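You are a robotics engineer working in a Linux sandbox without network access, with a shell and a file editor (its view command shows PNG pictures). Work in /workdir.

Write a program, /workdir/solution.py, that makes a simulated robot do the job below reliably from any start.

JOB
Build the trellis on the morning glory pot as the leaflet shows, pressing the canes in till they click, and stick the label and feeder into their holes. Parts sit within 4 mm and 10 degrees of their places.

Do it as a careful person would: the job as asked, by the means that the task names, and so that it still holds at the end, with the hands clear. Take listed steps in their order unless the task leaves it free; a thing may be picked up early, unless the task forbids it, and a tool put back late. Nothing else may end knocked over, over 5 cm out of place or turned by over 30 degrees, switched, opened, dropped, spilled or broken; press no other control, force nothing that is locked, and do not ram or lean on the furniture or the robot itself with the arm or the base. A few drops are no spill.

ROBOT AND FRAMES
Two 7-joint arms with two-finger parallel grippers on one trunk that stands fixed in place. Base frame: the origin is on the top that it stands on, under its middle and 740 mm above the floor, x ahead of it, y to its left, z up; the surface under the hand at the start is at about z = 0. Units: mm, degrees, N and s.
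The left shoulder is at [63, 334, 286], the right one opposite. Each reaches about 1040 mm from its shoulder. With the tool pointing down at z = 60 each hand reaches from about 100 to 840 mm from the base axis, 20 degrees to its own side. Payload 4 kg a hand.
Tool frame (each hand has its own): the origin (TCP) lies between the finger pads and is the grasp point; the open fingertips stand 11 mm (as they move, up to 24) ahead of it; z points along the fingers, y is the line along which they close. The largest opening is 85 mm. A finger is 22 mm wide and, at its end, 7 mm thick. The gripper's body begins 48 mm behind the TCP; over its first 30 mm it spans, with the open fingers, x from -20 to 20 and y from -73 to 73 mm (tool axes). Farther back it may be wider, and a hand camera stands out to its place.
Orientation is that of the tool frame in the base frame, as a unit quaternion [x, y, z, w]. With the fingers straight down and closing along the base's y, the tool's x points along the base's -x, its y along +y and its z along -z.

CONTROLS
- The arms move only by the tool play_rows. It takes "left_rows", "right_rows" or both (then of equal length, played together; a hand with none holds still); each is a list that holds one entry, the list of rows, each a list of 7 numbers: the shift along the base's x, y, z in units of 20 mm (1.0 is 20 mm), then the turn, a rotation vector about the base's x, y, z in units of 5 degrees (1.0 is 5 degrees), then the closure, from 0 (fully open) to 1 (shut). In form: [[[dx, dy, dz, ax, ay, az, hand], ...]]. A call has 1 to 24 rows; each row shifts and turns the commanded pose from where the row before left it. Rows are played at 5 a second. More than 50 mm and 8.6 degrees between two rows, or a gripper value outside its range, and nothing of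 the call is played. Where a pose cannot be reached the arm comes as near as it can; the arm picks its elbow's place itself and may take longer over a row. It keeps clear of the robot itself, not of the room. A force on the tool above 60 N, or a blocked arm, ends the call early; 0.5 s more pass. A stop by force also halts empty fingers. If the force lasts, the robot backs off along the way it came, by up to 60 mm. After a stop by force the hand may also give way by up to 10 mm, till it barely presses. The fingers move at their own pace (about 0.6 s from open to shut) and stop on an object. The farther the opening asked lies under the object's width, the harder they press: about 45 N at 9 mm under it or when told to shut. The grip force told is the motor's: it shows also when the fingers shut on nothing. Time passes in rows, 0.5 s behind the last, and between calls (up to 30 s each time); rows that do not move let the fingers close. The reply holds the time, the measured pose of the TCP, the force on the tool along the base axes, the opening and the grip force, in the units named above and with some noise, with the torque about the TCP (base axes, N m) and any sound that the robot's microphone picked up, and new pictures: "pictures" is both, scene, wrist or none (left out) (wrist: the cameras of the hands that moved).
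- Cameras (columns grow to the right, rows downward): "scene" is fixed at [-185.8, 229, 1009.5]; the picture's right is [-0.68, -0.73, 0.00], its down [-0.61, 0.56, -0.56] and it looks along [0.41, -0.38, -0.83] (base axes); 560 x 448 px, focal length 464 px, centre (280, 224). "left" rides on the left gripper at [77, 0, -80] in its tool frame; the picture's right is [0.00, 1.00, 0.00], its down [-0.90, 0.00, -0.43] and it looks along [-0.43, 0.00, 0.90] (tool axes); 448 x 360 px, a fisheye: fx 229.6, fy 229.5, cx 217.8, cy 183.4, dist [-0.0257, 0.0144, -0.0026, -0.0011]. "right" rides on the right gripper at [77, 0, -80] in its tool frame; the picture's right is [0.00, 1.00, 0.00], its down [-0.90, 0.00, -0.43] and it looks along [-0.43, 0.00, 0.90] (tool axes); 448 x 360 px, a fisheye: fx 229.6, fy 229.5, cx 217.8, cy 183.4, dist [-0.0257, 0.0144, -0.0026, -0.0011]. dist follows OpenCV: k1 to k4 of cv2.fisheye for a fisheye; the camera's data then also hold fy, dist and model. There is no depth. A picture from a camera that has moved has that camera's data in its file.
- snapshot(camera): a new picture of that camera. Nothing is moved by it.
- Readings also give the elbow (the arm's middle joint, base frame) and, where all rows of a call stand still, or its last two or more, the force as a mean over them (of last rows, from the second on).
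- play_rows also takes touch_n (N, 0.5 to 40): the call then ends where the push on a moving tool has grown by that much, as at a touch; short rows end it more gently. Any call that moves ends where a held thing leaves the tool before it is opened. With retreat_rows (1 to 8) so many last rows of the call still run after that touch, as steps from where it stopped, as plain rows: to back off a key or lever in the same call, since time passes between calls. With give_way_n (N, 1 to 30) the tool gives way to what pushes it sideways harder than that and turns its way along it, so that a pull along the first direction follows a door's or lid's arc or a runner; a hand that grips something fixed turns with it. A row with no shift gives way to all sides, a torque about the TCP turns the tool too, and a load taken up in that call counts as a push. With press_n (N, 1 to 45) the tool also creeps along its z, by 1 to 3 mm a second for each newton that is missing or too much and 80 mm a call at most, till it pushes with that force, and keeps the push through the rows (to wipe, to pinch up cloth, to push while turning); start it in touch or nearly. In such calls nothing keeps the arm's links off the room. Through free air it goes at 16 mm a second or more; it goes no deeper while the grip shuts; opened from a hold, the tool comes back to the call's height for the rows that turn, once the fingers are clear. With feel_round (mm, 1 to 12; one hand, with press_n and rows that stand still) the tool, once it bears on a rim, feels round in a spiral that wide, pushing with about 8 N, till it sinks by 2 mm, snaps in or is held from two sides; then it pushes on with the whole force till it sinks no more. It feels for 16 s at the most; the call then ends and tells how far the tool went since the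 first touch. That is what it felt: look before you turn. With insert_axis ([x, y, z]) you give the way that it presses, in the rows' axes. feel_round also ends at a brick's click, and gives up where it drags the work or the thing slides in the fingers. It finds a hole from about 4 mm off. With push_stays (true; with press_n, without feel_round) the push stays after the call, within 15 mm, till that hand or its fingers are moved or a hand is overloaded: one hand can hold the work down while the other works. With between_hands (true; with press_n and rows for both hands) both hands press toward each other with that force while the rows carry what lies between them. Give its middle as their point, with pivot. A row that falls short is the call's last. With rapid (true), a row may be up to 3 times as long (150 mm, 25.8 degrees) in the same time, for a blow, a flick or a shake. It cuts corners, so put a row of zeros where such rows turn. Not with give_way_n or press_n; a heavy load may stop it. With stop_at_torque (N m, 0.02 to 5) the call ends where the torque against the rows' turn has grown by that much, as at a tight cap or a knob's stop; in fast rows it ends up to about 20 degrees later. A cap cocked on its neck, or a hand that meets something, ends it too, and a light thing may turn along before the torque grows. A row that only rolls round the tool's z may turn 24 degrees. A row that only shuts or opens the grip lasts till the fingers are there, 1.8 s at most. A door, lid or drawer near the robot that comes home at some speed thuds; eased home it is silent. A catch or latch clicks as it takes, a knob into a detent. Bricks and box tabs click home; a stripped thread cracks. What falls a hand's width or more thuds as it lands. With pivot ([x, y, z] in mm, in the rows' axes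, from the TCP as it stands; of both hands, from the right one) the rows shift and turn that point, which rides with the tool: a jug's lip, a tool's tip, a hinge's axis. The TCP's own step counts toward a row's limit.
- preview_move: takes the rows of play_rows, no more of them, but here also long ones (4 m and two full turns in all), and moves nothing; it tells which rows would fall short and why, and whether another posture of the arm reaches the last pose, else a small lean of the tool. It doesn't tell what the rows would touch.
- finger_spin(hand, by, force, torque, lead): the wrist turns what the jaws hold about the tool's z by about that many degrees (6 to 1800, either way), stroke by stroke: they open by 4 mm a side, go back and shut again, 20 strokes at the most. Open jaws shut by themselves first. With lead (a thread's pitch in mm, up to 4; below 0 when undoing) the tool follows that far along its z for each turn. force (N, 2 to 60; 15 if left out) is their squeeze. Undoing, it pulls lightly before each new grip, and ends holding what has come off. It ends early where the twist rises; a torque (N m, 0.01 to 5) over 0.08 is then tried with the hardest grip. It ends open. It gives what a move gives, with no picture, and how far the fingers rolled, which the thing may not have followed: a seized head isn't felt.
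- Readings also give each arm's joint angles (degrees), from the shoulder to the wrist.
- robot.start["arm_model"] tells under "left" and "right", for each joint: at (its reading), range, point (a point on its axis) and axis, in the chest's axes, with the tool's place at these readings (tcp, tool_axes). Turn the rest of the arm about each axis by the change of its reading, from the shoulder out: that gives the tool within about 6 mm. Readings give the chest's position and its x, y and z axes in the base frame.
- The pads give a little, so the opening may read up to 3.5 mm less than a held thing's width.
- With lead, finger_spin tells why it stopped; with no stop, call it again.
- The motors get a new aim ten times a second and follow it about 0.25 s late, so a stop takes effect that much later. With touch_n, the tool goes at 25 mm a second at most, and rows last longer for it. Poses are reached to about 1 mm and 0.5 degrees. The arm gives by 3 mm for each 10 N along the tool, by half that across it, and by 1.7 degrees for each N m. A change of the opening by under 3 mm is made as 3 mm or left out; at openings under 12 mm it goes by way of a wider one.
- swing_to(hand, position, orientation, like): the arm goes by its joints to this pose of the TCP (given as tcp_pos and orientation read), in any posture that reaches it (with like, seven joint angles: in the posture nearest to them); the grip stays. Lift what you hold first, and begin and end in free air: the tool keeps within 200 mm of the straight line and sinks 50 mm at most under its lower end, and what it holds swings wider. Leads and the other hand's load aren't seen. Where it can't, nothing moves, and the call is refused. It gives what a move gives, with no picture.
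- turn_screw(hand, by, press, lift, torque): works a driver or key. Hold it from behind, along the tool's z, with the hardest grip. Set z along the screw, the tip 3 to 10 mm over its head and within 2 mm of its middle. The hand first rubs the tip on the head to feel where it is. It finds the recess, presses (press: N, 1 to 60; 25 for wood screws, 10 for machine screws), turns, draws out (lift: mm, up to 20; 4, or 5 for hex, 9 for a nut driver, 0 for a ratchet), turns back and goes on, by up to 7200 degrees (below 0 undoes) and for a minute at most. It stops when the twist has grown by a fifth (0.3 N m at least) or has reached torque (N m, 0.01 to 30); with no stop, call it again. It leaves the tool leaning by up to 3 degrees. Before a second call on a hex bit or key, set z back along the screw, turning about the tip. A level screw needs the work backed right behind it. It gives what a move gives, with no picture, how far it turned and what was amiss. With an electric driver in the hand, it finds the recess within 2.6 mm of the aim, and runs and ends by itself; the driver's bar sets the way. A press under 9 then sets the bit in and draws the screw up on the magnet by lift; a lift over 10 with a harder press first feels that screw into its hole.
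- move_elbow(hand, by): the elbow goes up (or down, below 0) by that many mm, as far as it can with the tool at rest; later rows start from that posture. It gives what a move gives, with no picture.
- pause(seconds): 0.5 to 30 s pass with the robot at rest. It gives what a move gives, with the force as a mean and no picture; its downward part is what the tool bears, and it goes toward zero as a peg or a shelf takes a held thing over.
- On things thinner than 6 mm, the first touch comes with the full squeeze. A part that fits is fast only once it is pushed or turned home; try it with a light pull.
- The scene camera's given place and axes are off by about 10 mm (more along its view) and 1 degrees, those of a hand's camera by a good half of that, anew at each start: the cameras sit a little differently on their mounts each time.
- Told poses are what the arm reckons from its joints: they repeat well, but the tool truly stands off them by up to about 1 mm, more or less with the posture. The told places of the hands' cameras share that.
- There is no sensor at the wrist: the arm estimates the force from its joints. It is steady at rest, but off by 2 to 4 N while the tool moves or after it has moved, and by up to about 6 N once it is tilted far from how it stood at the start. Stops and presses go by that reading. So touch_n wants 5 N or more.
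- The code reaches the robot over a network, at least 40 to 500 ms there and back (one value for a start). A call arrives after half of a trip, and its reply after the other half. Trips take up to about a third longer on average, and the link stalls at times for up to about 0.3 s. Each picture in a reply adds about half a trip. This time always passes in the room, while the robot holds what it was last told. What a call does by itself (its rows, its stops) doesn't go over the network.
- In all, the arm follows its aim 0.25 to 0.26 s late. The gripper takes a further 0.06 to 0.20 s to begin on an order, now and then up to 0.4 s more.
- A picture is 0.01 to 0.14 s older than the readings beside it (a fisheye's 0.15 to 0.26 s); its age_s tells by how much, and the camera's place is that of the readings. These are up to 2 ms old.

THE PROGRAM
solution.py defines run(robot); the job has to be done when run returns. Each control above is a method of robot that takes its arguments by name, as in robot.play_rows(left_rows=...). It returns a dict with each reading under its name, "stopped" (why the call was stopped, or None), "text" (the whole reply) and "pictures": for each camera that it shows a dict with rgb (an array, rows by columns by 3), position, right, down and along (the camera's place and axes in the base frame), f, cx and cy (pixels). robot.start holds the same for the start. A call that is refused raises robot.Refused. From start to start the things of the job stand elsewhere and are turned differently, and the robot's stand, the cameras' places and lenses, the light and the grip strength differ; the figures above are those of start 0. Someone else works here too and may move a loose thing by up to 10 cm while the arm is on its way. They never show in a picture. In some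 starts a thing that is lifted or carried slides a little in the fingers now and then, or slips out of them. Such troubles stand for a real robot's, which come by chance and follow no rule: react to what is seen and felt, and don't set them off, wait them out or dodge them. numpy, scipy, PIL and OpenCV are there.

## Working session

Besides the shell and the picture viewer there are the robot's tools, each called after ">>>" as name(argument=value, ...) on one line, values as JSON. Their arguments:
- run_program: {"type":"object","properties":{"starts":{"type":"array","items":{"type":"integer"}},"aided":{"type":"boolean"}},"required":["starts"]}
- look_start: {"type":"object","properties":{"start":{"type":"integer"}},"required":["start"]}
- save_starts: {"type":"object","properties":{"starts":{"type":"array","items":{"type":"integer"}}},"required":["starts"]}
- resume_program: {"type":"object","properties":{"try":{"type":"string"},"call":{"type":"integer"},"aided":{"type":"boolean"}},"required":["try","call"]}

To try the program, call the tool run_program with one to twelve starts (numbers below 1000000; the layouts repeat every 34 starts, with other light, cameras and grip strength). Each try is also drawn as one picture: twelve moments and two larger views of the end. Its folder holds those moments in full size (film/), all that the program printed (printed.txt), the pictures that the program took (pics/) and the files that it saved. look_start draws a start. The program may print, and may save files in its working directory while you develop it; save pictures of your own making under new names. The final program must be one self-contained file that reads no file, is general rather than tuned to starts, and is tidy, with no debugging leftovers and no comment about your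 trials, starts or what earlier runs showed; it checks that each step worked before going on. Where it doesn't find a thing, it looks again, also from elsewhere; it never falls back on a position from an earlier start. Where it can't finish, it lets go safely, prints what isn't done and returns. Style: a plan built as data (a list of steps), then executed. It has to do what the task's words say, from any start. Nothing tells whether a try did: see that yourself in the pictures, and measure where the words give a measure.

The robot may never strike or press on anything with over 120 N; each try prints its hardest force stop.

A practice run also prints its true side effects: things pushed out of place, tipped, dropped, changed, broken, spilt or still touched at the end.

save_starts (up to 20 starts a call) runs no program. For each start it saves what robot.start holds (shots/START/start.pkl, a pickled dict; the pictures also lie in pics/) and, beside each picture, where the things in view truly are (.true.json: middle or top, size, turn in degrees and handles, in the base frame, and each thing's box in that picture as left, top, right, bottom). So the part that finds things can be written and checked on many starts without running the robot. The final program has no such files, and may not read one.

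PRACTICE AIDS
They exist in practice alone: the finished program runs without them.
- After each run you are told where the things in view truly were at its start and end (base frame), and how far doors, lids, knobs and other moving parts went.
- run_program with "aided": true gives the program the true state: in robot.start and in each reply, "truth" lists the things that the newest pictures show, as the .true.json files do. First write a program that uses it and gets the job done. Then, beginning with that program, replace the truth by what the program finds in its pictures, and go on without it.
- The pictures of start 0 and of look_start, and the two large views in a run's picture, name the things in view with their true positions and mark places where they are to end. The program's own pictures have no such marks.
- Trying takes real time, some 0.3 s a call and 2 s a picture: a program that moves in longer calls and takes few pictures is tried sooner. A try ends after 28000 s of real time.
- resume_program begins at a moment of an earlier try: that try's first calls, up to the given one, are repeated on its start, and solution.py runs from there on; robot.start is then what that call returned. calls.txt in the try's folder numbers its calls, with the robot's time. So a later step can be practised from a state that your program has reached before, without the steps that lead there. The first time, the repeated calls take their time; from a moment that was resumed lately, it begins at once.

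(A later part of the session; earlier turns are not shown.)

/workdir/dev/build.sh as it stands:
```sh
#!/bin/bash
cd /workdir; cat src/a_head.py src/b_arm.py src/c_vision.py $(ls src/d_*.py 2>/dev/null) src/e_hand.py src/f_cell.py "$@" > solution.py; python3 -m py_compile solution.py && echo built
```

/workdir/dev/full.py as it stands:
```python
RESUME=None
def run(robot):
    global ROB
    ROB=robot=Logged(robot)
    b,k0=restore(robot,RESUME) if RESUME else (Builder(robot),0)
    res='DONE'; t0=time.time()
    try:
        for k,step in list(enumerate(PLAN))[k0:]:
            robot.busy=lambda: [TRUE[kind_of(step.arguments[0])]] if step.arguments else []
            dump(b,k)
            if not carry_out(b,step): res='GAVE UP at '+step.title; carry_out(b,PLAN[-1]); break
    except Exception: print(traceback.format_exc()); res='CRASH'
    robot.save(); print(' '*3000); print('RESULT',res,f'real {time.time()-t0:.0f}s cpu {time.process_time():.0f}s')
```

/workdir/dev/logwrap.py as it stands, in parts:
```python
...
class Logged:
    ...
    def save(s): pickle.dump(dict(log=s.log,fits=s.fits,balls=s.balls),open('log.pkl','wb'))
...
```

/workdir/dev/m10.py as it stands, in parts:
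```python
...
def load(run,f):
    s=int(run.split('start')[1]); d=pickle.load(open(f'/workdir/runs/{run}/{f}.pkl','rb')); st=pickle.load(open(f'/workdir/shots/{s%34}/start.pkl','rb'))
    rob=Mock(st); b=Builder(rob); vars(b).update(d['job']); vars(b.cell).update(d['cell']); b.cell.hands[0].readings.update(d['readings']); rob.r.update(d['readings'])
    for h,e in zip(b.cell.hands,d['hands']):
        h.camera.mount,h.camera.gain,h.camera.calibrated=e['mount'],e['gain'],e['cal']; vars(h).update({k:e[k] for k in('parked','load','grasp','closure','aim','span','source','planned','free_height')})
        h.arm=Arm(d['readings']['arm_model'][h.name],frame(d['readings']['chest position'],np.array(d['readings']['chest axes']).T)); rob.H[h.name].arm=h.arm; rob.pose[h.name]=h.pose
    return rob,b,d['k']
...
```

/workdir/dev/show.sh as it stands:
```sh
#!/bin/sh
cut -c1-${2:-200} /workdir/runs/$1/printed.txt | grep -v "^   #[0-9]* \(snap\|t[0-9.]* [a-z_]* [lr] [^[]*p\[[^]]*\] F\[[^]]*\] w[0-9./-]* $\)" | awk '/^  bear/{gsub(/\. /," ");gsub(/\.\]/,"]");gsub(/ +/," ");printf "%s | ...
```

>>> run_program(starts=[35,36,39,42,45,46], aided=true)

```text
start 35: the program ran to its end; ended at 571 s after 280 calls; force stops 0; side effects: none; picture: runs/047_start35/film.png
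truly, at the start (base frame, mm): yellow hoop middle [252.0, -212.0, 6.0], turned 18.0 degrees; red hoop middle [527.0, -224.0, 6.0], turned -148.0 degrees; plant label middle [571.0, 65.0, 51.0], turned -71.0 degrees; plant feeder middle [591.0, 6.0, 62.0], turned -71.0 degrees; green cane middle [259.0, 377.0, 17.0], turned 180.0 degrees; green cane middle [301.0, 377.0, 17.0], turned 0.0 degrees; green cane middle [345.0, 377.0, 17.0], turned 0.0 degrees; green cane middle [389.0, 377.0, 17.0], turned 0.0 degrees; trellis leaflet middle [561.0, 475.0, 133.0], turned -81.0 degrees; morning glory pot middle [355.0, 90.0, 106.0], turned -90.0 degrees; cane rest middle [324.0, 374.0, 8.0], turned -90.0 degrees; label block middle [581.0, 36.0, 18.0], turned -71.0 degrees
truly, at the end (base frame, mm): yellow hoop middle [252.0, -212.0, 6.0], turned 18.0 degrees; red hoop middle [527.0, -224.0, 6.0], turned -148.0 degrees; plant label middle [313.0, 110.0, 115.0], turned 92.0 degrees; plant feeder middle [331.0, 54.0, 126.0], turned 19.0 degrees; green cane middle [259.0, 377.0, 17.0], turned 180.0 degrees; green cane middle [301.0, 377.0, 17.0], turned 0.0 degrees; green cane middle [345.0, 377.0, 17.0], turned 0.0 degrees; green cane middle [389.0, 377.0, 17.0], turned 0.0 degrees; morning glory pot middle [355.0, 90.0, 106.0], turned -90.0 degrees; label block middle [584.0, 38.0, 18.0], turned -73.0 degrees; cane rest middle [324.0, 374.0, 8.0], turned -90.0 degrees
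                                                                                                                                                                                                                                                                                                                                                                                                                                                                                                                                                                                                                                                                                                                                                                                                                                                                                                                                                                                                                                                                                                                                                                                                                                                                                                                                                                                                                                                                                                                                                                                                                                                                                                                                                                                                                                                                                                                                                                                                                                                                                                                                                                                                                                                                                                                                                                                                                                                                                                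                                                                                   RESULT [1, 1, 1]

start 36: the program ran to its end; ended at 673 s after 335 calls; force stops 0; side effects: none; picture: runs/047_start36/film.png
truly, at the start (base frame, mm): yellow hoop middle [312.0, -466.0, 6.0], turned -81.0 degrees; red hoop middle [550.0, -610.0, 6.0], turned -9.0 degrees; plant label middle [525.0, -349.0, 51.0], turned -70.0 degrees; plant feeder middle [546.0, -407.0, 62.0], turned -70.0 degrees; green cane middle [151.0, 81.0, 17.0], turned 173.0 degrees; green cane middle [192.0, 76.0, 17.0], turned -7.0 degrees; green cane middle [236.0, 71.0, 17.0], turned -7.0 degrees; green cane middle [280.0, 66.0, 17.0], turned -7.0 degrees; trellis leaflet middle [547.0, 151.0, 133.0], turned -97.0 degrees; morning glory pot middle [405.0, -210.0, 106.0], turned -90.0 degrees; label block middle [535.0, -378.0, 18.0], turned -70.0 degrees
truly, at the end (base frame, mm): yellow hoop middle [312.0, -466.0, 6.0], turned -81.0 degrees; red hoop middle [550.0, -610.0, 6.0], turned -9.0 degrees; plant feeder middle [381.0, -246.0, 126.0], turned -60.0 degrees; green cane middle [151.0, 81.0, 17.0], turned 173.0 degrees; green cane middle [192.0, 76.0, 17.0], turned -7.0 degrees; green cane middle [236.0, 71.0, 17.0], turned -7.0 degrees; green cane middle [280.0, 66.0, 17.0], turned -7.0 degrees; morning glory pot middle [405.0, -210.0, 106.0], turned -90.0 degrees; label block middle [535.0, -378.0, 18.0], turned -71.0 degrees; cane rest middle [215.0, 71.0, 8.0], turned -97.0 degrees
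                                                                                                                                                                                                                                                                                                                                                                                                                                                                                                                                                                                                                                                                                                                                                                                                                                                                                                                                                                                                                                                                                                                                                                                                                                                                                                                                                                                                                                                                                                                                                                                                                                                                                                                                                                                                                                                                                                                                                                                                                                                                                                                                                                                                                                                                                                                                                                                                                                                                                                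                                                                                   RESULT [1, 0, 1]

start 39: the program ran to its end; ended at 680 s after 315 calls; force stops 0; side effects: none; picture: runs/047_start39/film.png
truly, at the start (base frame, mm): yellow hoop middle [314.0, -155.0, 6.0], turned 2.0 degrees; red hoop middle [603.0, -333.0, 6.0], turned -93.0 degrees; plant label middle [529.0, -92.0, 51.0], turned -107.0 degrees; plant feeder middle [510.0, -151.0, 62.0], turned -107.0 degrees; green cane middle [233.0, 323.0, 17.0], turned -173.0 degrees; green cane middle [275.0, 328.0, 17.0], turned 7.0 degrees; green cane middle [319.0, 334.0, 17.0], turned 7.0 degrees; green cane middle [362.0, 340.0, 17.0], turned 7.0 degrees; morning glory pot middle [405.0, 90.0, 106.0], turned -90.0 degrees; cane rest middle [298.0, 329.0, 8.0], turned -83.0 degrees; label block middle [520.0, -120.0, 18.0], turned -107.0 degrees; trellis leaflet middle [568.0, 474.0, 133.0], turned -83.0 degrees
truly, at the end (base frame, mm): yellow hoop middle [314.0, -155.0, 6.0], turned 2.0 degrees; red hoop middle [603.0, -333.0, 6.0], turned -93.0 degrees; plant label middle [364.0, 109.0, 115.0], turned -89.0 degrees; plant feeder middle [733.0, -65.0, 12.0], turned 11.0 degrees; green cane middle [233.0, 323.0, 17.0], turned -173.0 degrees; green cane middle [275.0, 328.0, 17.0], turned 7.0 degrees; green cane middle [319.0, 334.0, 17.0], turned 7.0 degrees; green cane middle [362.0, 340.0, 17.0], turned 7.0 degrees
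                                                                                                                                                                                                                                                                                                                                                                                                                                                                                                                                                                                                                                                                                                                                                                                                                                                                                                                                                                                                                                                                                                                                                                                                                                                                                                                                                                                                                                                                                                                                                                                                                                                                                                                                                                                                                                                                                                                                                                                                                                                                                                                                                                                                                                                                                                                                                                                                                                                                                                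                                                                                   RESULT [1, 1, 0]

start 42: the program ran to its end; ended at 595 s after 293 calls; force stops 0; side effects: none; picture: runs/047_start42/film.png
truly, at the start (base frame, mm): yellow hoop middle [279.0, -160.0, 6.0], turned -67.0 degrees; red hoop middle [569.0, -300.0, 6.0], turned 165.0 degrees; plant label middle [566.0, -62.0, 51.0], turned -93.0 degrees; plant feeder middle [562.0, -124.0, 62.0], turned -93.0 degrees; green cane middle [241.0, 399.0, 17.0], turned -157.0 degrees; green cane middle [280.0, 415.0, 17.0], turned 23.0 degrees; green cane middle [320.0, 432.0, 17.0], turned 23.0 degrees; green cane middle [361.0, 449.0, 17.0], turned 23.0 degrees; trellis leaflet middle [553.0, 435.0, 133.0], turned -90.0 degrees; morning glory pot middle [405.0, 90.0, 106.0], turned -90.0 degrees; label block middle [565.0, -92.0, 18.0], turned -93.0 degrees; cane rest middle [302.0, 422.0, 8.0], turned -67.0 degrees
truly, at the end (base frame, mm): yellow hoop middle [279.0, -160.0, 6.0], turned -67.0 degrees; red hoop middle [569.0, -303.0, 6.0], turned 166.0 degrees; plant label middle [510.0, -190.0, 7.0], turned 75.0 degrees; plant feeder middle [381.0, 54.0, 126.0], turned -87.0 degrees; green cane middle [241.0, 399.0, 17.0], turned -157.0 degrees; green cane middle [280.0, 415.0, 17.0], turned 23.0 degrees; green cane middle [320.0, 432.0, 17.0], turned 23.0 degrees; green cane middle [361.0, 449.0, 17.0], turned 23.0 degrees; morning glory pot middle [405.0, 90.0, 106.0], turned -90.0 degrees; label block middle [564.0, -92.0, 18.0], turned -94.0 degrees; trellis leaflet middle [553.0, 435.0, 133.0], turned -90.0 degrees; cane rest middle [302.0, 422.0, 8.0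], turned -67.0 degrees
                                                                                                                                                                                                                                                                                                                                                                                                                                                                                                                                                                                                                                                                                                                                                                                                                                                                                                                                                                                                                                                                                                                                                                                                                                                                                                                                                                                                                                                                                                                                                                                                                                                                                                                                                                                                                                                                                                                                                                                                                                                                                                                                                                                                                                                                                                                                                                                                                                                                        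                                                                                                           RESULT [1, 0, 1]

start 45: the program ran to its end; ended at 1038 s after 425 calls; force stops 0; side effects: none; picture: runs/047_start45/film.png
truly, at the start (base frame, mm): yellow hoop middle [225.0, -110.0, 6.0], turned -78.0 degrees; red hoop middle [547.0, -172.0, 6.0], turned 111.0 degrees; plant label middle [624.0, 103.0, 51.0], turned -128.0 degrees; plant feeder middle [585.0, 54.0, 62.0], turned -128.0 degrees; green cane middle [240.0, 392.0, 17.0], turned 176.0 degrees; green cane middle [282.0, 389.0, 17.0], turned -4.0 degrees; green cane middle [326.0, 386.0, 17.0], turned -4.0 degrees; green cane middle [370.0, 383.0, 17.0], turned -4.0 degrees; morning glory pot middle [405.0, 140.0, 106.0], turned -90.0 degrees; trellis leaflet middle [559.0, 521.0, 133.0], turned -100.0 degrees; label block middle [605.0, 79.0, 18.0], turned -128.0 degrees; cane rest middle [304.0, 385.0, 8.0], turned -94.0 degrees
truly, at the end (base frame, mm): yellow hoop middle [225.0, -110.0, 6.0], turned -78.0 degrees; red hoop middle [549.0, -176.0, 6.0], turned 112.0 degrees; plant label middle [425.0, 2.0, 2.0], turned 33.0 degrees; plant feeder middle [383.0, 103.0, 126.0], turned -110.0 degrees; green cane middle [240.0, 392.0, 17.0], turned 176.0 degrees; green cane middle [282.0, 389.0, 17.0], turned -4.0 degrees; green cane middle [326.0, 386.0, 17.0], turned -4.0 degrees; green cane middle [370.0, 383.0, 17.0], turned -4.0 degrees; morning glory pot middle [405.0, 140.0, 106.0], turned -90.0 degrees; label block middle [605.0, 79.0, 18.0], turned -128.0 degrees; cane rest middle [304.0, 385.0, 8.0], turned -94.0 degrees
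                                                                                                                                                                                                                                                                                                                                                                                                                                                                                                                                                                                                                                                                                                                                                                                                                                                                                                                                                                                                                                                                                                                                                                                                                                                                                                                                                                                                                                                                                                                                                                                                                                                                                                                                                                                                                                                                                                                                                                                                                                                                                                                                                                                                                                                                                                                                                                                                                                                                                                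                                                                                   RESULT [1, 0, 1]

start 46: the program ran to its end; ended at 615 s after 310 calls; force stops 0; side effects: none; picture: runs/047_start46/film.png
truly, at the start (base frame, mm): yellow hoop middle [301.0, -103.0, 6.0], turned -79.0 degrees; red hoop middle [581.0, -192.0, 6.0], turned -21.0 degrees; plant label middle [581.0, 50.0, 51.0], turned -107.0 degrees; plant feeder middle [563.0, -9.0, 62.0], turned -107.0 degrees; green cane middle [234.0, 399.0, 17.0], turned 179.0 degrees; green cane middle [276.0, 399.0, 17.0], turned -1.0 degrees; green cane middle [320.0, 398.0, 17.0], turned -1.0 degrees; green cane middle [364.0, 397.0, 17.0], turned -1.0 degrees; morning glory pot middle [405.0, 140.0, 106.0], turned -90.0 degrees; trellis leaflet middle [638.0, 501.0, 133.0], turned -91.0 degrees; label block middle [572.0, 21.0, 18.0], turned -107.0 degrees; cane rest middle [299.0, 396.0, 8.0], turned -91.0 degrees
truly, at the end (base frame, mm): yellow hoop middle [261.0, -54.0, 6.0], turned -79.0 degrees; red hoop middle [581.0, -196.0, 6.0], turned -20.0 degrees; plant label middle [470.0, 35.0, 2.0], turned -119.0 degrees; plant feeder middle [381.0, 104.0, 126.0], turned -178.0 degrees; green cane middle [234.0, 399.0, 17.0], turned 179.0 degrees; green cane middle [276.0, 399.0, 17.0], turned -1.0 degrees; green cane middle [320.0, 398.0, 17.0], turned -1.0 degrees; green cane middle [364.0, 397.0, 17.0], turned -1.0 degrees; morning glory pot middle [405.0, 140.0, 106.0], turned -90.0 degrees; label block middle [575.0, 21.0, 18.0], turned -110.0 degrees; cane rest middle [299.0, 396.0, 8.0], turned -91.0 degrees
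                                                                                                                                                                                                                                                                                                                                                                                                                                                                                                                                                                                                                                                                                                                                                                                                                                                                                                                                                                                                                                                                                                                                                                                                                                                                                                                                                                                                                                                                                                                                                                                                                                                                                                                                                                                                                                                                                                                                                                                                                                                                                                                                                                                                                                                                                                                                                                                                                                                                                                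                                                                                   RESULT [1, 0, 1]
```

```bash
cd /workdir; for s in 36 42 45 46; do echo "#### $s"; awk '/=== step 2/{exit}1' runs/047_start$s/printed.txt | grep -E "^SIGHT|^stick|MOVED"  | cut -c1-135 | sed 's/stick the .* into its [a-z]*: /   > /' | uniq -c | sed 's/^ *//' ; done; grep -n -B12 "MOVED yellow" runs/047_start46/printed.txt | cut -c1-150 | head -40
```

```text
#### 36
1    > the label is not between the fingers
1 SIGHT label at [ 525.7  -351.37   50.09] err [ 1.7  -0.37 -0.91] yaw 19.3/-70.0 tilt 3.1/1
1    > the label is not between the fingers
1 SIGHT label at [ 520.4  -293.1    -0.23] err [ 0.4  -1.1  -2.23] yaw -160.1/-71.0 tilt 90.3/90
1    > stopped in row 4 (right hand): the held thing left the tool; the commanded pose is now the measured one
1 SIGHT label at [ 496.16 -278.02    0.72] err [ 0.16 -1.02 -1.28] yaw 54.6/-53.0 tilt 89.8/90
1    > no hand can both pick and fit the label
1 SIGHT label at [ 496.52 -277.85    0.47] err [ 0.52 -0.85 -1.53] yaw 43.4/-53.0 tilt 89.6/90
1    > no hand can both pick and fit the label
1 SIGHT label at [ 496.44 -277.59    0.25] err [ 0.44 -0.59 -1.75] yaw 42.0/-53.0 tilt 89.5/90
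1    > no hand can both pick and fit the label
#### 42
1    > the label is not between the fingers
1 SIGHT label at [573.04 -63.72  50.57] err [ 4.04  0.28 -0.43] yaw -4.4/-94.0 tilt 4.1/6
1    > the label is not between the fingers
1 SIGHT label at [ 510.88 -187.01    9.66] err [0.88 1.99 2.66] yaw 81.2/73.0 tilt 87.8/84
1    > the label is not between the fingers
1 SIGHT label at [ 512.53 -187.97    8.66] err [2.53 1.03 1.66] yaw 79.7/74.0 tilt 88.5/84
1    > the label is not between the fingers
1 SIGHT label at [ 510.48 -188.36   10.08] err [1.48 1.64 3.08] yaw 82.2/75.0 tilt 88.1/84
1    > the label is not between the fingers
1 SIGHT label at [ 510.63 -188.64   10.09] err [1.63 1.36 3.09] yaw 82.0/76.0 tilt 88.3/84
1    > the label is not between the fingers
#### 45
1    > the label is not between the fingers
1 SIGHT label at [625.18 103.08  50.33] err [ 1.18  0.08 -0.67] yaw -39.3/-128.0 tilt 2.7/0
1    > the label is not between the fingers
2    > the label can't be seen from close by
1 SIGHT label at [300.4  346.56   1.29] err [-164.6   403.56  -43.71] yaw -133.1/38.0 tilt 90.1/180
1    > no hand can both pick and fit the label
1 SIGHT label at [300.05 343.97   2.97] err [-164.95  400.97  -42.03] yaw 85.7/38.0 tilt 89.7/180
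1    > no hand can both pick and fit the label
#### 46
1    > the label is not between the fingers
1 SIGHT label at [586.89  52.08  50.35] err [ 3.89  2.08 -0.65] yaw -8.6/-99.0 tilt 2.0/0
1    > the label is not between the fingers
1 SIGHT label at [471.7   37.29   0.05] err [ 1.7   2.29 -1.95] yaw 152.5/-119.0 tilt 90.6/90
1    > no hand can both pick and fit the label
1 SIGHT label at [470.99  36.17   0.25] err [ 0.99  1.17 -1.75] yaw 152.9/-119.0 tilt 90.6/90
1    > no hand can both pick and fit the label
1 SIGHT label at [472.27  35.19   0.11] err [ 2.27  0.19 -1.89] yaw 152.2/-119.0 tilt 90.5/90
1    > no hand can both pick and fit the label
1 SIGHT label at [472.78  34.75  -0.06] err [ 2.78 -0.25 -2.06] yaw 152.5/-119.0 tilt 90.4/90
1    > no hand can both pick and fit the label
```

```bash
cd /workdir; python3 - <<'E'
import pickle
D=pickle.load(open('runs/047_start46/log.pkl','rb')); last=None
for n,c,p,t in D['log']:
    y=[(a['centre'],a['yaw']) for a in t or [] if a['name']=='yellow hoop']
    if y and y!=last: print(n,c,y); last=y
    elif y: print(n,end=' ')
E
echo; awk '/=== step 2/{f=1}f' runs/047_start46/printed.txt | grep -v "^  fit" | cut -c1-130 | sed -n 1,70p; dev/show.sh 047_start36 150 | grep -B12 "stopped in row 4 (right hand): the held" | head -30
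```

```text
5 right [([301.0, -103.0, 6.0], -79.0)]
9 15 19 29 33 37 41 45 51 68 75 98 117 135 155 175 185 207 217 242 250 262 left [([261.0, -54.0, 6.0], -79.0)]
266 289 295 297 310 
=== step 2 at call 169: stick the feeder into its hole
   #175 snap right
   #180 t348.8 play_ l  p[225.6, 615.3, 540.2] F[-1.5, 0.3, -1.1] w42.0/0.1 
   #183 t364.3 play_ l {'touch_n': 8.0} p[560.7, -7.2, 160.0] F[-0.5, -0.4, 3.4] w42.0/0.0 
   #185 snap left
   #186 t366.6 play_ l  p[562.3, -8.6, 142.8] F[-0.9, -0.1, 2.5] w42.0/0.1 
   #187 t367.4 play_ l  p[562.4, -8.9, 143.7] F[-0.9, -0.1, 2.6] w42.0/0.2 
   #188 t369.5 play_ l {'touch_n': 8.0} p[563.0, -8.4, 108.1] F[0.3, 0.6, 2.9] w42.0/0.0 
   #189 t370.5 play_ l  p[562.8, -8.3, 108.0] F[0.4, 0.7, 3.2] w22.4/42.8 
   #190 t372.3 play_ l  p[562.8, -9.2, 148.4] F[0.0, 0.0, 0.4] w22.4/43.2 
   #191 t373.7 play_ l  p[562.5, -8.9, 229.0] F[-0.2, -0.4, 0.9] w22.4/42.8 
   #192 t374.9 play_ l  p[562.9, -8.7, 228.6] F[-0.2, -0.5, 1.4] w27.2/0.0 ['heard: thud']
   #194 t378.3 play_ l  p[562.9, -8.7, 228.5] F[-0.2, -0.5, 1.4] w0.0/32.5 
stick the feeder into its hole: the feeder is not between the fingers
--- trouble195
   #197 t381.7 play_ l  p[562.9, -8.7, 228.5] F[-0.2, -0.4, 1.4] w42.4/0.2 
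   #207 snap right
SIGHT feeder at [561.84  -5.19  62.79] err [-1.16 -1.19  0.79] yaw -39.9/-100.0 tilt 5.2/5
   #212 t420.8 play_ l  p[225.7, 616.0, 540.0] F[-1.1, -0.9, -1.8] w42.4/0.0 
   #215 t430.1 play_ l {'touch_n': 8.0} p[558.7, 2.8, 160.9] F[-0.8, 1.0, 2.0] w42.4/0.2 
   #217 snap left
   #218 t432.5 play_ l  p[562.5, 1.9, 143.9] F[-0.7, -0.2, 2.2] w42.4/0.0 
   #219 t433.3 play_ l  p[562.7, 1.9, 143.9] F[-0.7, -0.1, 2.2] w42.4/0.1 
   #220 t435.5 play_ l {'touch_n': 8.0} p[563.2, 2.1, 108.2] F[0.0, 0.6, 3.2] w42.4/0.2 
   #221 t437.3 play_ l  p[563.2, 2.1, 108.2] F[-0.1, 0.5, 3.4] w22.8/42.6 
   #222 t439.1 play_ l  p[562.9, 2.1, 149.0] F[-0.6, 0.3, 0.9] w22.8/42.8 
   #223 t440.5 play_ l  p[562.8, 1.5, 228.9] F[0.2, 1.0, -0.5] w22.8/42.5 
   #224 t441.4 play_ l  p[562.4, 1.9, 248.7] F[0.2, 0.3, 2.2] w22.8/43.0 
   #225 t445.3 play_ l {'touch_n': 8.0} p[541.5, -77.4, 248.4] F[0.5, 0.8, 1.8] w22.8/42.9 
   #226 t446.1 play_ l {'touch_n': 8.0} p[541.5, -77.0, 244.5] F[1.5, -0.1, 2.8] w22.8/43.0 
   #227 t447.4 play_ l  p[541.4, -77.1, 244.3] F[1.4, 0.0, 3.0] w27.2/0.0 ['heard: thud']
   #229 t450.5 play_ l  p[541.4, -77.1, 244.2] F[1.5, 0.0, 3.0] w0.0/32.8 
stick the feeder into its hole: the feeder is not between the fingers
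--- trouble230
   #232 t453.9 play_ l  p[541.3, -77.1, 244.2] F[1.4, 0.0, 3.0] w41.6/0.0 
   #242 snap right
SIGHT feeder at [459.1  -14.34  10.85] err [ 0.1  -0.34 -1.15] yaw 111.7/-8.0 tilt 90.0/87
   #243 t474.8 play_ r  p[528.3, -76.4, 137.6] F[1.7, 0.3, 1.8] w41.6/0.0 
   #244 t475.7 play_ r  p[528.3, -76.4, 137.6] F[1.7, 0.2, 1.6] w41.6/0.0 
   #248 t494.2 play_ r {'touch_n': 8.0} p[458.9, -15.2, 76.5] F[0.1, 1.3, 0.7] w41.6/0.0 
   #250 snap right
   #251 t496.6 play_ r  p[458.4, -16.7, 65.0] F[-1.7, 1.6, 3.1] w41.6/0.1 
   #252 t497.4 play_ r  p[458.3, -16.7, 64.7] F[-1.7, 1.7, 3.0] w41.6/0.1 
   #253 t499.6 play_ r {'touch_n': 8.0} p[458.3, -16.0, 28.4] F[0.9, 2.4, 2.5] w41.6/0.2 
   #254 t501.4 play_ r  p[458.8, -16.5, 28.6] F[0.1, 0.9, 2.2] w22.4/42.7 
   #255 t503.2 play_ r  p[458.2, -16.7, 68.9] F[-1.0, 2.0, 2.0] w22.4/42.6 
   #256 t504.6 play_ r  p[458.6, -16.5, 149.0] F[-0.5, 0.9, 0.3] w22.4/42.8 
   #262 snap left
   #266 snap left
   #267 t537.7 play_ l  p[380.0, 84.2, 441.3] F[-0.4, 1.2, 0.4] w41.6/0.1 
   #269 t543.3 play_ l {'touch_n': 8.0} p[436.9, 101.0, 415.6] F[0.1, 1.4, 1.3] w41.6/0.0 
   #270 t544.3 play_ l  p[437.0, 101.0, 400.5] F[-0.3, 0.7, 1.9] w41.6/0.1 
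   #271 t545.2 play_ l  p[436.9, 100.9, 401.0] F[-0.2, 0.7, 1.9] w41.6/0.1 
   #272 t547.4 play_ l {'touch_n': 8.0} p[436.7, 100.7, 364.8] F[-0.9, 0.7, 1.0] w41.6/0.1 
   #273 t548.6 play_ l  p[436.7, 100.7, 365.3] F[-1.2, 0.1, 0.8] w22.4/42.5 
   #274 t549.6 play_ r  p[444.3, 85.3, 314.5] F[-0.5, -0.7, 1.0] w34.0/0.0 
   #275 t551.2 play_ r  p[462.2, 17.3, 314.5] F[-0.7, -0.2, -0.8] w34.0/0.0 
   #284 t576.2 play_ l {'touch_n': 8.0} p[386.0, 107.6, 223.3] F[0.7, -0.1, 2.1] w22.4/42.5 
   #285 t577.5 play_ r  p[378.9, -244.4, 539.4] F[0.8, 2.2, -0.4] w85.1/0.0 
   #289 snap right
   #295 snap right
   #297 snap left
   #298 t600.8 play_ l  p[385.5, 105.7, 217.0] F[0.5, -0.6, 1.7] w22.4/42.9 
   #299 t601.7 play_ l  p[386.5, 106.1, 214.8] F[-0.4, -0.7, 2.5] w22.4/42.6 
   #300 t602.5 play_ l  p[385.5, 106.2, 211.5] F[0.2, -1.3, 2.4] w22.4/43.0 
   #301 t603.3 play_ l  p[385.5, 106.3, 209.3] F[0.5, -0.6, 2.0] w22.4/43.2 
   #303 t607.0 play_ l {'touch_n': 8.0} p[385.6, 106.0, 195.9] F[1.6, -0.2, 1.8] w22.4/43.2 
   #304 t608.7 play_ l {'touch_n': 8.0} p[385.7, 106.1, 175.2] F[-0.1, 0.3, 8.9] w22.4/42.8 
   #305 t609.9 play_ l  p[386.0, 106.0, 175.2] F[-0.8, 0.9, 14.4] w22.4/42.6 
   #306 t610.7 play_ l  p[385.6, 106.4, 175.2] F[0.8, -0.6, 2.4] w22.4/43.0 
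   #64 t158.1 play_ l  p[522.2, -343.7, 210.7] F[-1.3, -0.9, -0.4] w8.0/0.0 ['heard: thud']
stick the label into its slot: the label is not between the fingers
--- trouble67
SIGHT label at [ 525.7  -351.37   50.09] err [ 1.7  -0.37 -0.91] yaw 19.3/-70.0 tilt 3.1/1
  fit5 refine label sup 1/.87 v99 moved [-0.35  0.21  1.12  0.05 -0.65  0.39] at [ 524.78 -351.5    51.16] err [ 0.78 -0.5   0.16] yaw 19.7/-70.0 tilt
  fit6 refine label sup 1/.87 v99 moved [-0.35  0.21  1.12  0.05 -0.65  0.39] at [ 524.78 -351.5    51.16] err [ 0.78 -0.5   0.16] yaw 19.7/-70.0 tilt
   #100 t227.8 play_ l  p[580.7, -288.5, 184.6] F[0.1, -0.8, 1.0] w8.0/0.0 ['heard: thud']
stick the label into its slot: the label is not between the fingers
--- trouble103
SIGHT label at [ 520.4  -293.1    -0.23] err [ 0.4  -1.1  -2.23] yaw -160.1/-71.0 tilt 90.3/90
  fit7 refine label sup .87/.80 v105 moved [ 1.92  0.34  1.14 -0.04 -0.46  0.03] at [ 519.19 -293.11    1.33] err [-0.81 -1.11 -0.67] yaw -163.3/-71.0
  fit8 refine label sup .87/.80 v105 moved [ 1.92  0.34  1.14 -0.04 -0.46  0.03] at [ 519.19 -293.11    1.33] err [-0.81 -1.11 -0.67] yaw -163.3/-71.0
   #138 t298.1 play_ r  p[547.2, -283.4, 144.2] F[1.0, 2.2, -0.1] w0.0/46.8 ['heard: thud', 'stopped in row 4 (right hand): the held thing left the to
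stick the label into its slot: stopped in row 4 (right hand): the held thing left the tool; the commanded pose is now the measured one
```

```bash
cd /workdir; dev/build.sh src/g_job.py dev/logwrap.py dev/full.py; ls v | head -30; python3 - <<'E'
import glob,json,numpy as np
from PIL import Image
best=[]
for s in (100,103,107,109,110,111):
    out=[]
    for f in glob.glob(f'/workdir/runs/040_start{s}/pics/*_*t.png'):
        a=np.asarray(Image.open(f).convert('RGB')).astype(int); w=((a.min(2)>150)&(a.max(2)-a.min(2)<35)); g=np.abs(np.diff(a[...,1],axis=1))>35
        out.append(((w[:,1:]&g).sum(),f))
    best.append(max(out)[1])
W=Image.new('RGB',(448*3,720))
for i,f in enumerate(best): W.paste(Image.open(f).convert('RGB'),(448*(i%3),360*(i//3)))
W.save('/workdir/v/a.png'); print(best)
E
```

```text
built
a.png
b.png
m0.txt
m1.txt
sc0.png
sc1.png
sc2.png
['/workdir/runs/040_start100/pics/197_left.png', '/workdir/runs/040_start103/pics/000_left.png', '/workdir/runs/040_start107/pics/220_left.png', '/workdir/runs/040_start109/pics/000_left.png', '/workdir/runs/040_start110/pics/176_left.png', '/workdir/runs/040_start111/pics/609_left.png']
```

View /workdir/v/a.png

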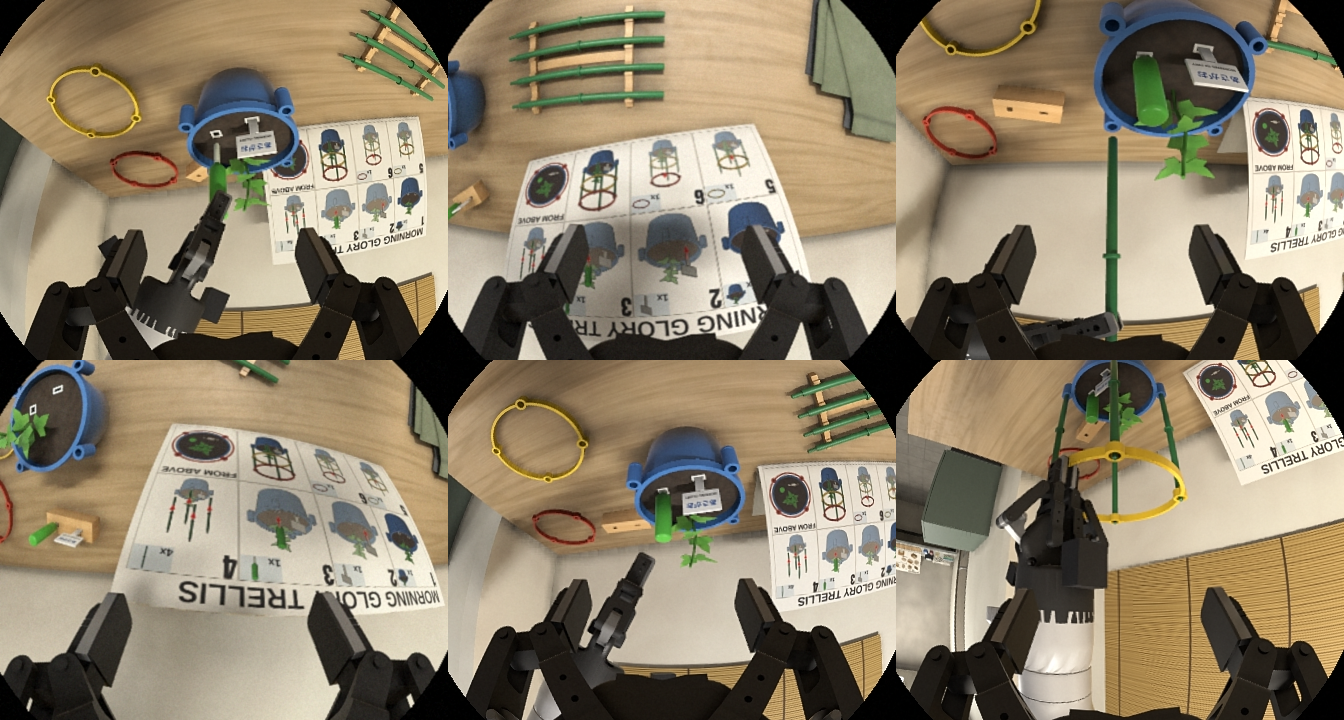

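```bash
cd /workdir; ls; wc -l src/*; cat dev/final.sh; cat dev/build.sh; cat dev/logwrap.py; cat dev/full.py; cat dev/sum.sh
```

```text
__pycache__
dev
good_040.py
pics
runs
shots
solution.py
src
src_old1
src_old2
src_old3
src_old4
src_old5
start0
v
   92 src/a_head.py
  259 src/b_arm.py
  314 src/c_vision.py
  142 src/d_find.py
  142 src/e_hand.py
  234 src/f_cell.py
  514 src/g_job.py
 1697 total
#!/bin/sh
cd /workdir; dev/build.sh src/g_job.py; grep -v '^ *note(' solution.py > /tmp/s.py; cp /tmp/s.py solution.py; python3 -m py_compile solution.py; wc -l solution.py
#!/bin/bash
cd /workdir; cat src/a_head.py src/b_arm.py src/c_vision.py $(ls src/d_*.py 2>/dev/null) src/e_hand.py src/f_cell.py "$@" > solution.py; python3 -m py_compile solution.py && echo built
import pickle, time, traceback, os
np.set_printoptions(precision=2,suppress=True,linewidth=220)
def six(p): return step_between(np.eye(4),p)
class Logged:
    def __init__(s,r): s.r=r; s.start=r.start; s.Refused=r.Refused; s.n=0; s.log=[]; s.truth=r.start.get('truth'); s.quiet=False; s.fits=[]; s.balls={}; s.known=list(s.truth or []); s.busy=lambda:[]
    def __getattr__(s,name):
        def f(**kw):
            try: r=getattr(s.r,name)(**kw)
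            except s.r.Refused as e:
                print('   REFUSED',name,str(e)[:200]); raise
            s.n+=1
            if r.get('truth'):
                for a in r['truth']:
                    o=[b for b in s.known if b['name']==a['name']]
                    if a['name']!='green cane':
                        if o and np.abs(np.array(a['centre'])-o[0]['centre']).max()>2.5 and a['name'] not in s.busy(): print('  MOVED',a['name'],o[0]['centre'],o[0]['yaw'],'->',a['centre'],a['yaw'],a['tilt'])
                        s.known=[b for b in s.known if b['name']!=a['name']]+[a]
                s.truth=r['truth']
            if name=='snapshot':
                s.log.append((s.n,kw['camera'],r['pictures'][kw['camera']],r.get('truth'))); s.quiet or print(f'   #{s.n} snap {kw["camera"]}'); return r
            h=kw.get('hand') or ('left' if 'left_rows' in kw else 'right' if 'right_rows' in kw else None)
            ex=[l[:110] for l in r['text'].split('\n') if l and not l.startswith(('left_','right_','chest','time','hardest','stops so','pictures')) and 'allow a turn' not in l]
            if h and (ex or name!='swing_to' and not s.quiet and not('left_rows' in kw and 'right_rows' in kw)):
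                o={k:v for k,v in kw.items() if k not in('hand','left_rows','right_rows','position','orientation','like')}
                print(f"   #{s.n} t{r['time']} {name[:5]} {h[0]} {o or ''} p{r[h+'_tcp_pos']} F{r[h+'_contact_force']} w{r[h+'_grip_width']}/{r[h+'_finger_force']}",ex or '')
            elif ex: print('   #',s.n,name,ex)
            return r
        return f
    def save(s): pickle.dump(dict(log=s.log,fits=s.fits,balls=s.balls),open('log.pkl','wb'))
TRUE={'pot':'morning glory pot','label':'plant label','feeder':'plant feeder','cane':'green cane','yellow':'yellow hoop','red':'red hoop','leaflet':'trellis leaflet','tips':'morning glory pot'}
def versus(truth,g):
    c=[a for a in truth or [] if a['name']==TRUE[g.kind]]
    m=carry(g.pose,{'pot':106,'tips':106,'yellow':6,'red':6}.get(g.kind,LENGTH.get(g.kind,0)/2)*Z)
    if not c: return f'at {m}'
    a=min(c,key=lambda a:np.linalg.norm(a['centre']-m))
    return f"at {m} err {m-a['centre']} yaw {heading(g.pose[:2,0]):.1f}/{a['yaw']} tilt {angle_between(g.pose[:3,2],Z):.1f}/{a['tilt']}"
ROB=None; _fit=fit
def show(name,g): print(f'  fit{getattr(g,"no","")} {name} {g.kind} sup {'/'.join(f'{x:.2f}'[1:] if x<1 else '1' for x in g.shares)} v{g.votes} moved {g.moved}',versus(ROB.truth,g))
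def fit(views,guesses,*a,**k):
    import sys
    before=[g.pose.copy() for g in guesses]; out=_fit(views,guesses,*a,**k); f=sys._getframe(1); names=[]
    while f and len(names)<6: names.append(f.f_code.co_name); f=f.f_back
    if 'find' not in names:
        ROB.fits.append((ROB.n,names[0],[(next((n for n,_,p,_ in ROB.log if p is v.lens),0),v.camera.mount.copy(),v.camera.gain.copy()) for v in views],[(g.kind,b,g.pose.copy(),g.doubt,g.hidden_below) for g,b in zip(guesses,before)]))
        for g,b in zip(guesses,before):
            g.no=len(ROB.fits)-1; g.moved=six(inverse(b)@g.pose)
            if names[0] not in('measure','hoop_on_canes','check_seated'): show(names[0],g)
    return out
def note(name,x):
    if name=='steered': print('  steered error',step_between(x[1],x[0].pose),'aim',step_between(x[1],x[0].aim))
    elif name=='eyes': print('  eyes aside',x[0].round(1),'above',x[1].round(1))
    elif name=='pairs': print('  pairs',x)
    elif name=='bear': print('  bear',np.round(x[0],1),np.round(x[1]))
    else:
        for g in x: show(name,g)
_vi=View.__init__
def _view(s,picture,camera,balls):
    balls=list(balls); _vi(s,picture,camera,balls); ROB.balls[ROB.n]=(balls,camera.mount.copy(),camera.gain.copy())
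View.__init__=_view
_rec=Builder.recover
def _recover(b):
    dump(b,ROB.k,f'trouble{ROB.n}'); _rec(b)
Builder.recover=_recover
def dump(b,k,fn=None):
    c=b.cell; ROB.k=k
    pickle.dump(dict(k=k,n=ROB.n,readings=c.hands[0].readings,job={a:v for a,v in vars(b).items() if a!='cell'},cell={a:v for a,v in vars(c).items() if a not in('hands','first_views')},
        hands=[dict(mount=h.camera.mount,gain=h.camera.gain,cal=h.camera.calibrated,parked=h.parked,load=h.load,grasp=h.grasp,closure=h.closure,aim=h.aim,span=h.span,source=h.source,planned=h.planned,free_height=h.free_height) for h in c.hands]),open(f'{fn}.pkl' if fn else f'state{k}.pkl','wb'))
    print(f'--- {fn}' if fn else f'=== step {k} at call {ROB.n}: '+PLAN[k].title)
def restore(robot,path):
    d=pickle.load(open(path,'rb')); st=pickle.load(open('/workdir/shots/5/start.pkl','rb'))
    robot.start=dict(robot.start,pictures=st['pictures']); b=Builder(robot); vars(b).update(d['job']); vars(b.cell).update(d['cell']); robot.n=d['n']
    for h,e in zip(b.cell.hands,d['hands']):
        h.camera.mount,h.camera.gain,h.camera.calibrated,h.parked,h.load,h.grasp,h.closure,h.aim=[e[k] for k in('mount','gain','cal','parked','load','grasp','closure','aim')]
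        vars(h).update({k:e[k] for k in('span','source','planned','free_height') if k in e})
    return b,d['k']
RESUME=None
def run(robot):
    global ROB
    ROB=robot=Logged(robot)
    b,k0=restore(robot,RESUME) if RESUME else (Builder(robot),0)
    res='DONE'; t0=time.time()
    try:
        for k,step in list(enumerate(PLAN))[k0:]:
            robot.busy=lambda: [TRUE[kind_of(step.arguments[0])]] if step.arguments else []
            dump(b,k)
            if not carry_out(b,step): res='GAVE UP at '+step.title; carry_out(b,PLAN[-1]); break
    except Exception: print(traceback.format_exc()); res='CRASH'
    robot.save(); print(' '*3000); print('RESULT',res,f'real {time.time()-t0:.0f}s cpu {time.process_time():.0f}s')
#!/bin/sh
# compact summary of runs: troubles, slides, pecks
for d in "$@"; do echo "#### $d"; awk '
/^=== step/{st=$3; next}
/measure (label|feeder|cane|yellow|red)/{ s=$0; sub(/.*moved \[ */,"",s); sub(/\].*/,"",s); n=split(s,a," "); m=sqrt(a[1]^2+a[2]^2+a[3]^2); r=sqrt(a[4]^2+a[5]^2+a[6]^2); if(r>2||m>6) printf "  s%s slide %s %s %.0fmm %.0fdeg\n",st,$3,$5,m,r; next}
/stopped in row.*force on the tool changed/{t[st]++}
/MOVED/{ if(mv++<6) print "  s" st substr($0,1,110); next}
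/left the tool|passed its limit|thud/{ s=$0; sub(/F\[.*w[0-9.]*\/[0-9.-]*/,"",s); print "  s" st substr(s,1,150); next}
/^  eyes/{print "  s" st $0; next}
/^[a-z].*: /{print "  s" st " " substr($0,index($0,": ")+2); next}
/^RESULT|^Traceback|Error/{print}
END{printf "  touches"; for(i=1;i<=10;i++) printf " %d",t[i]; print ""}' /workdir/runs/$d/printed.txt; done
```

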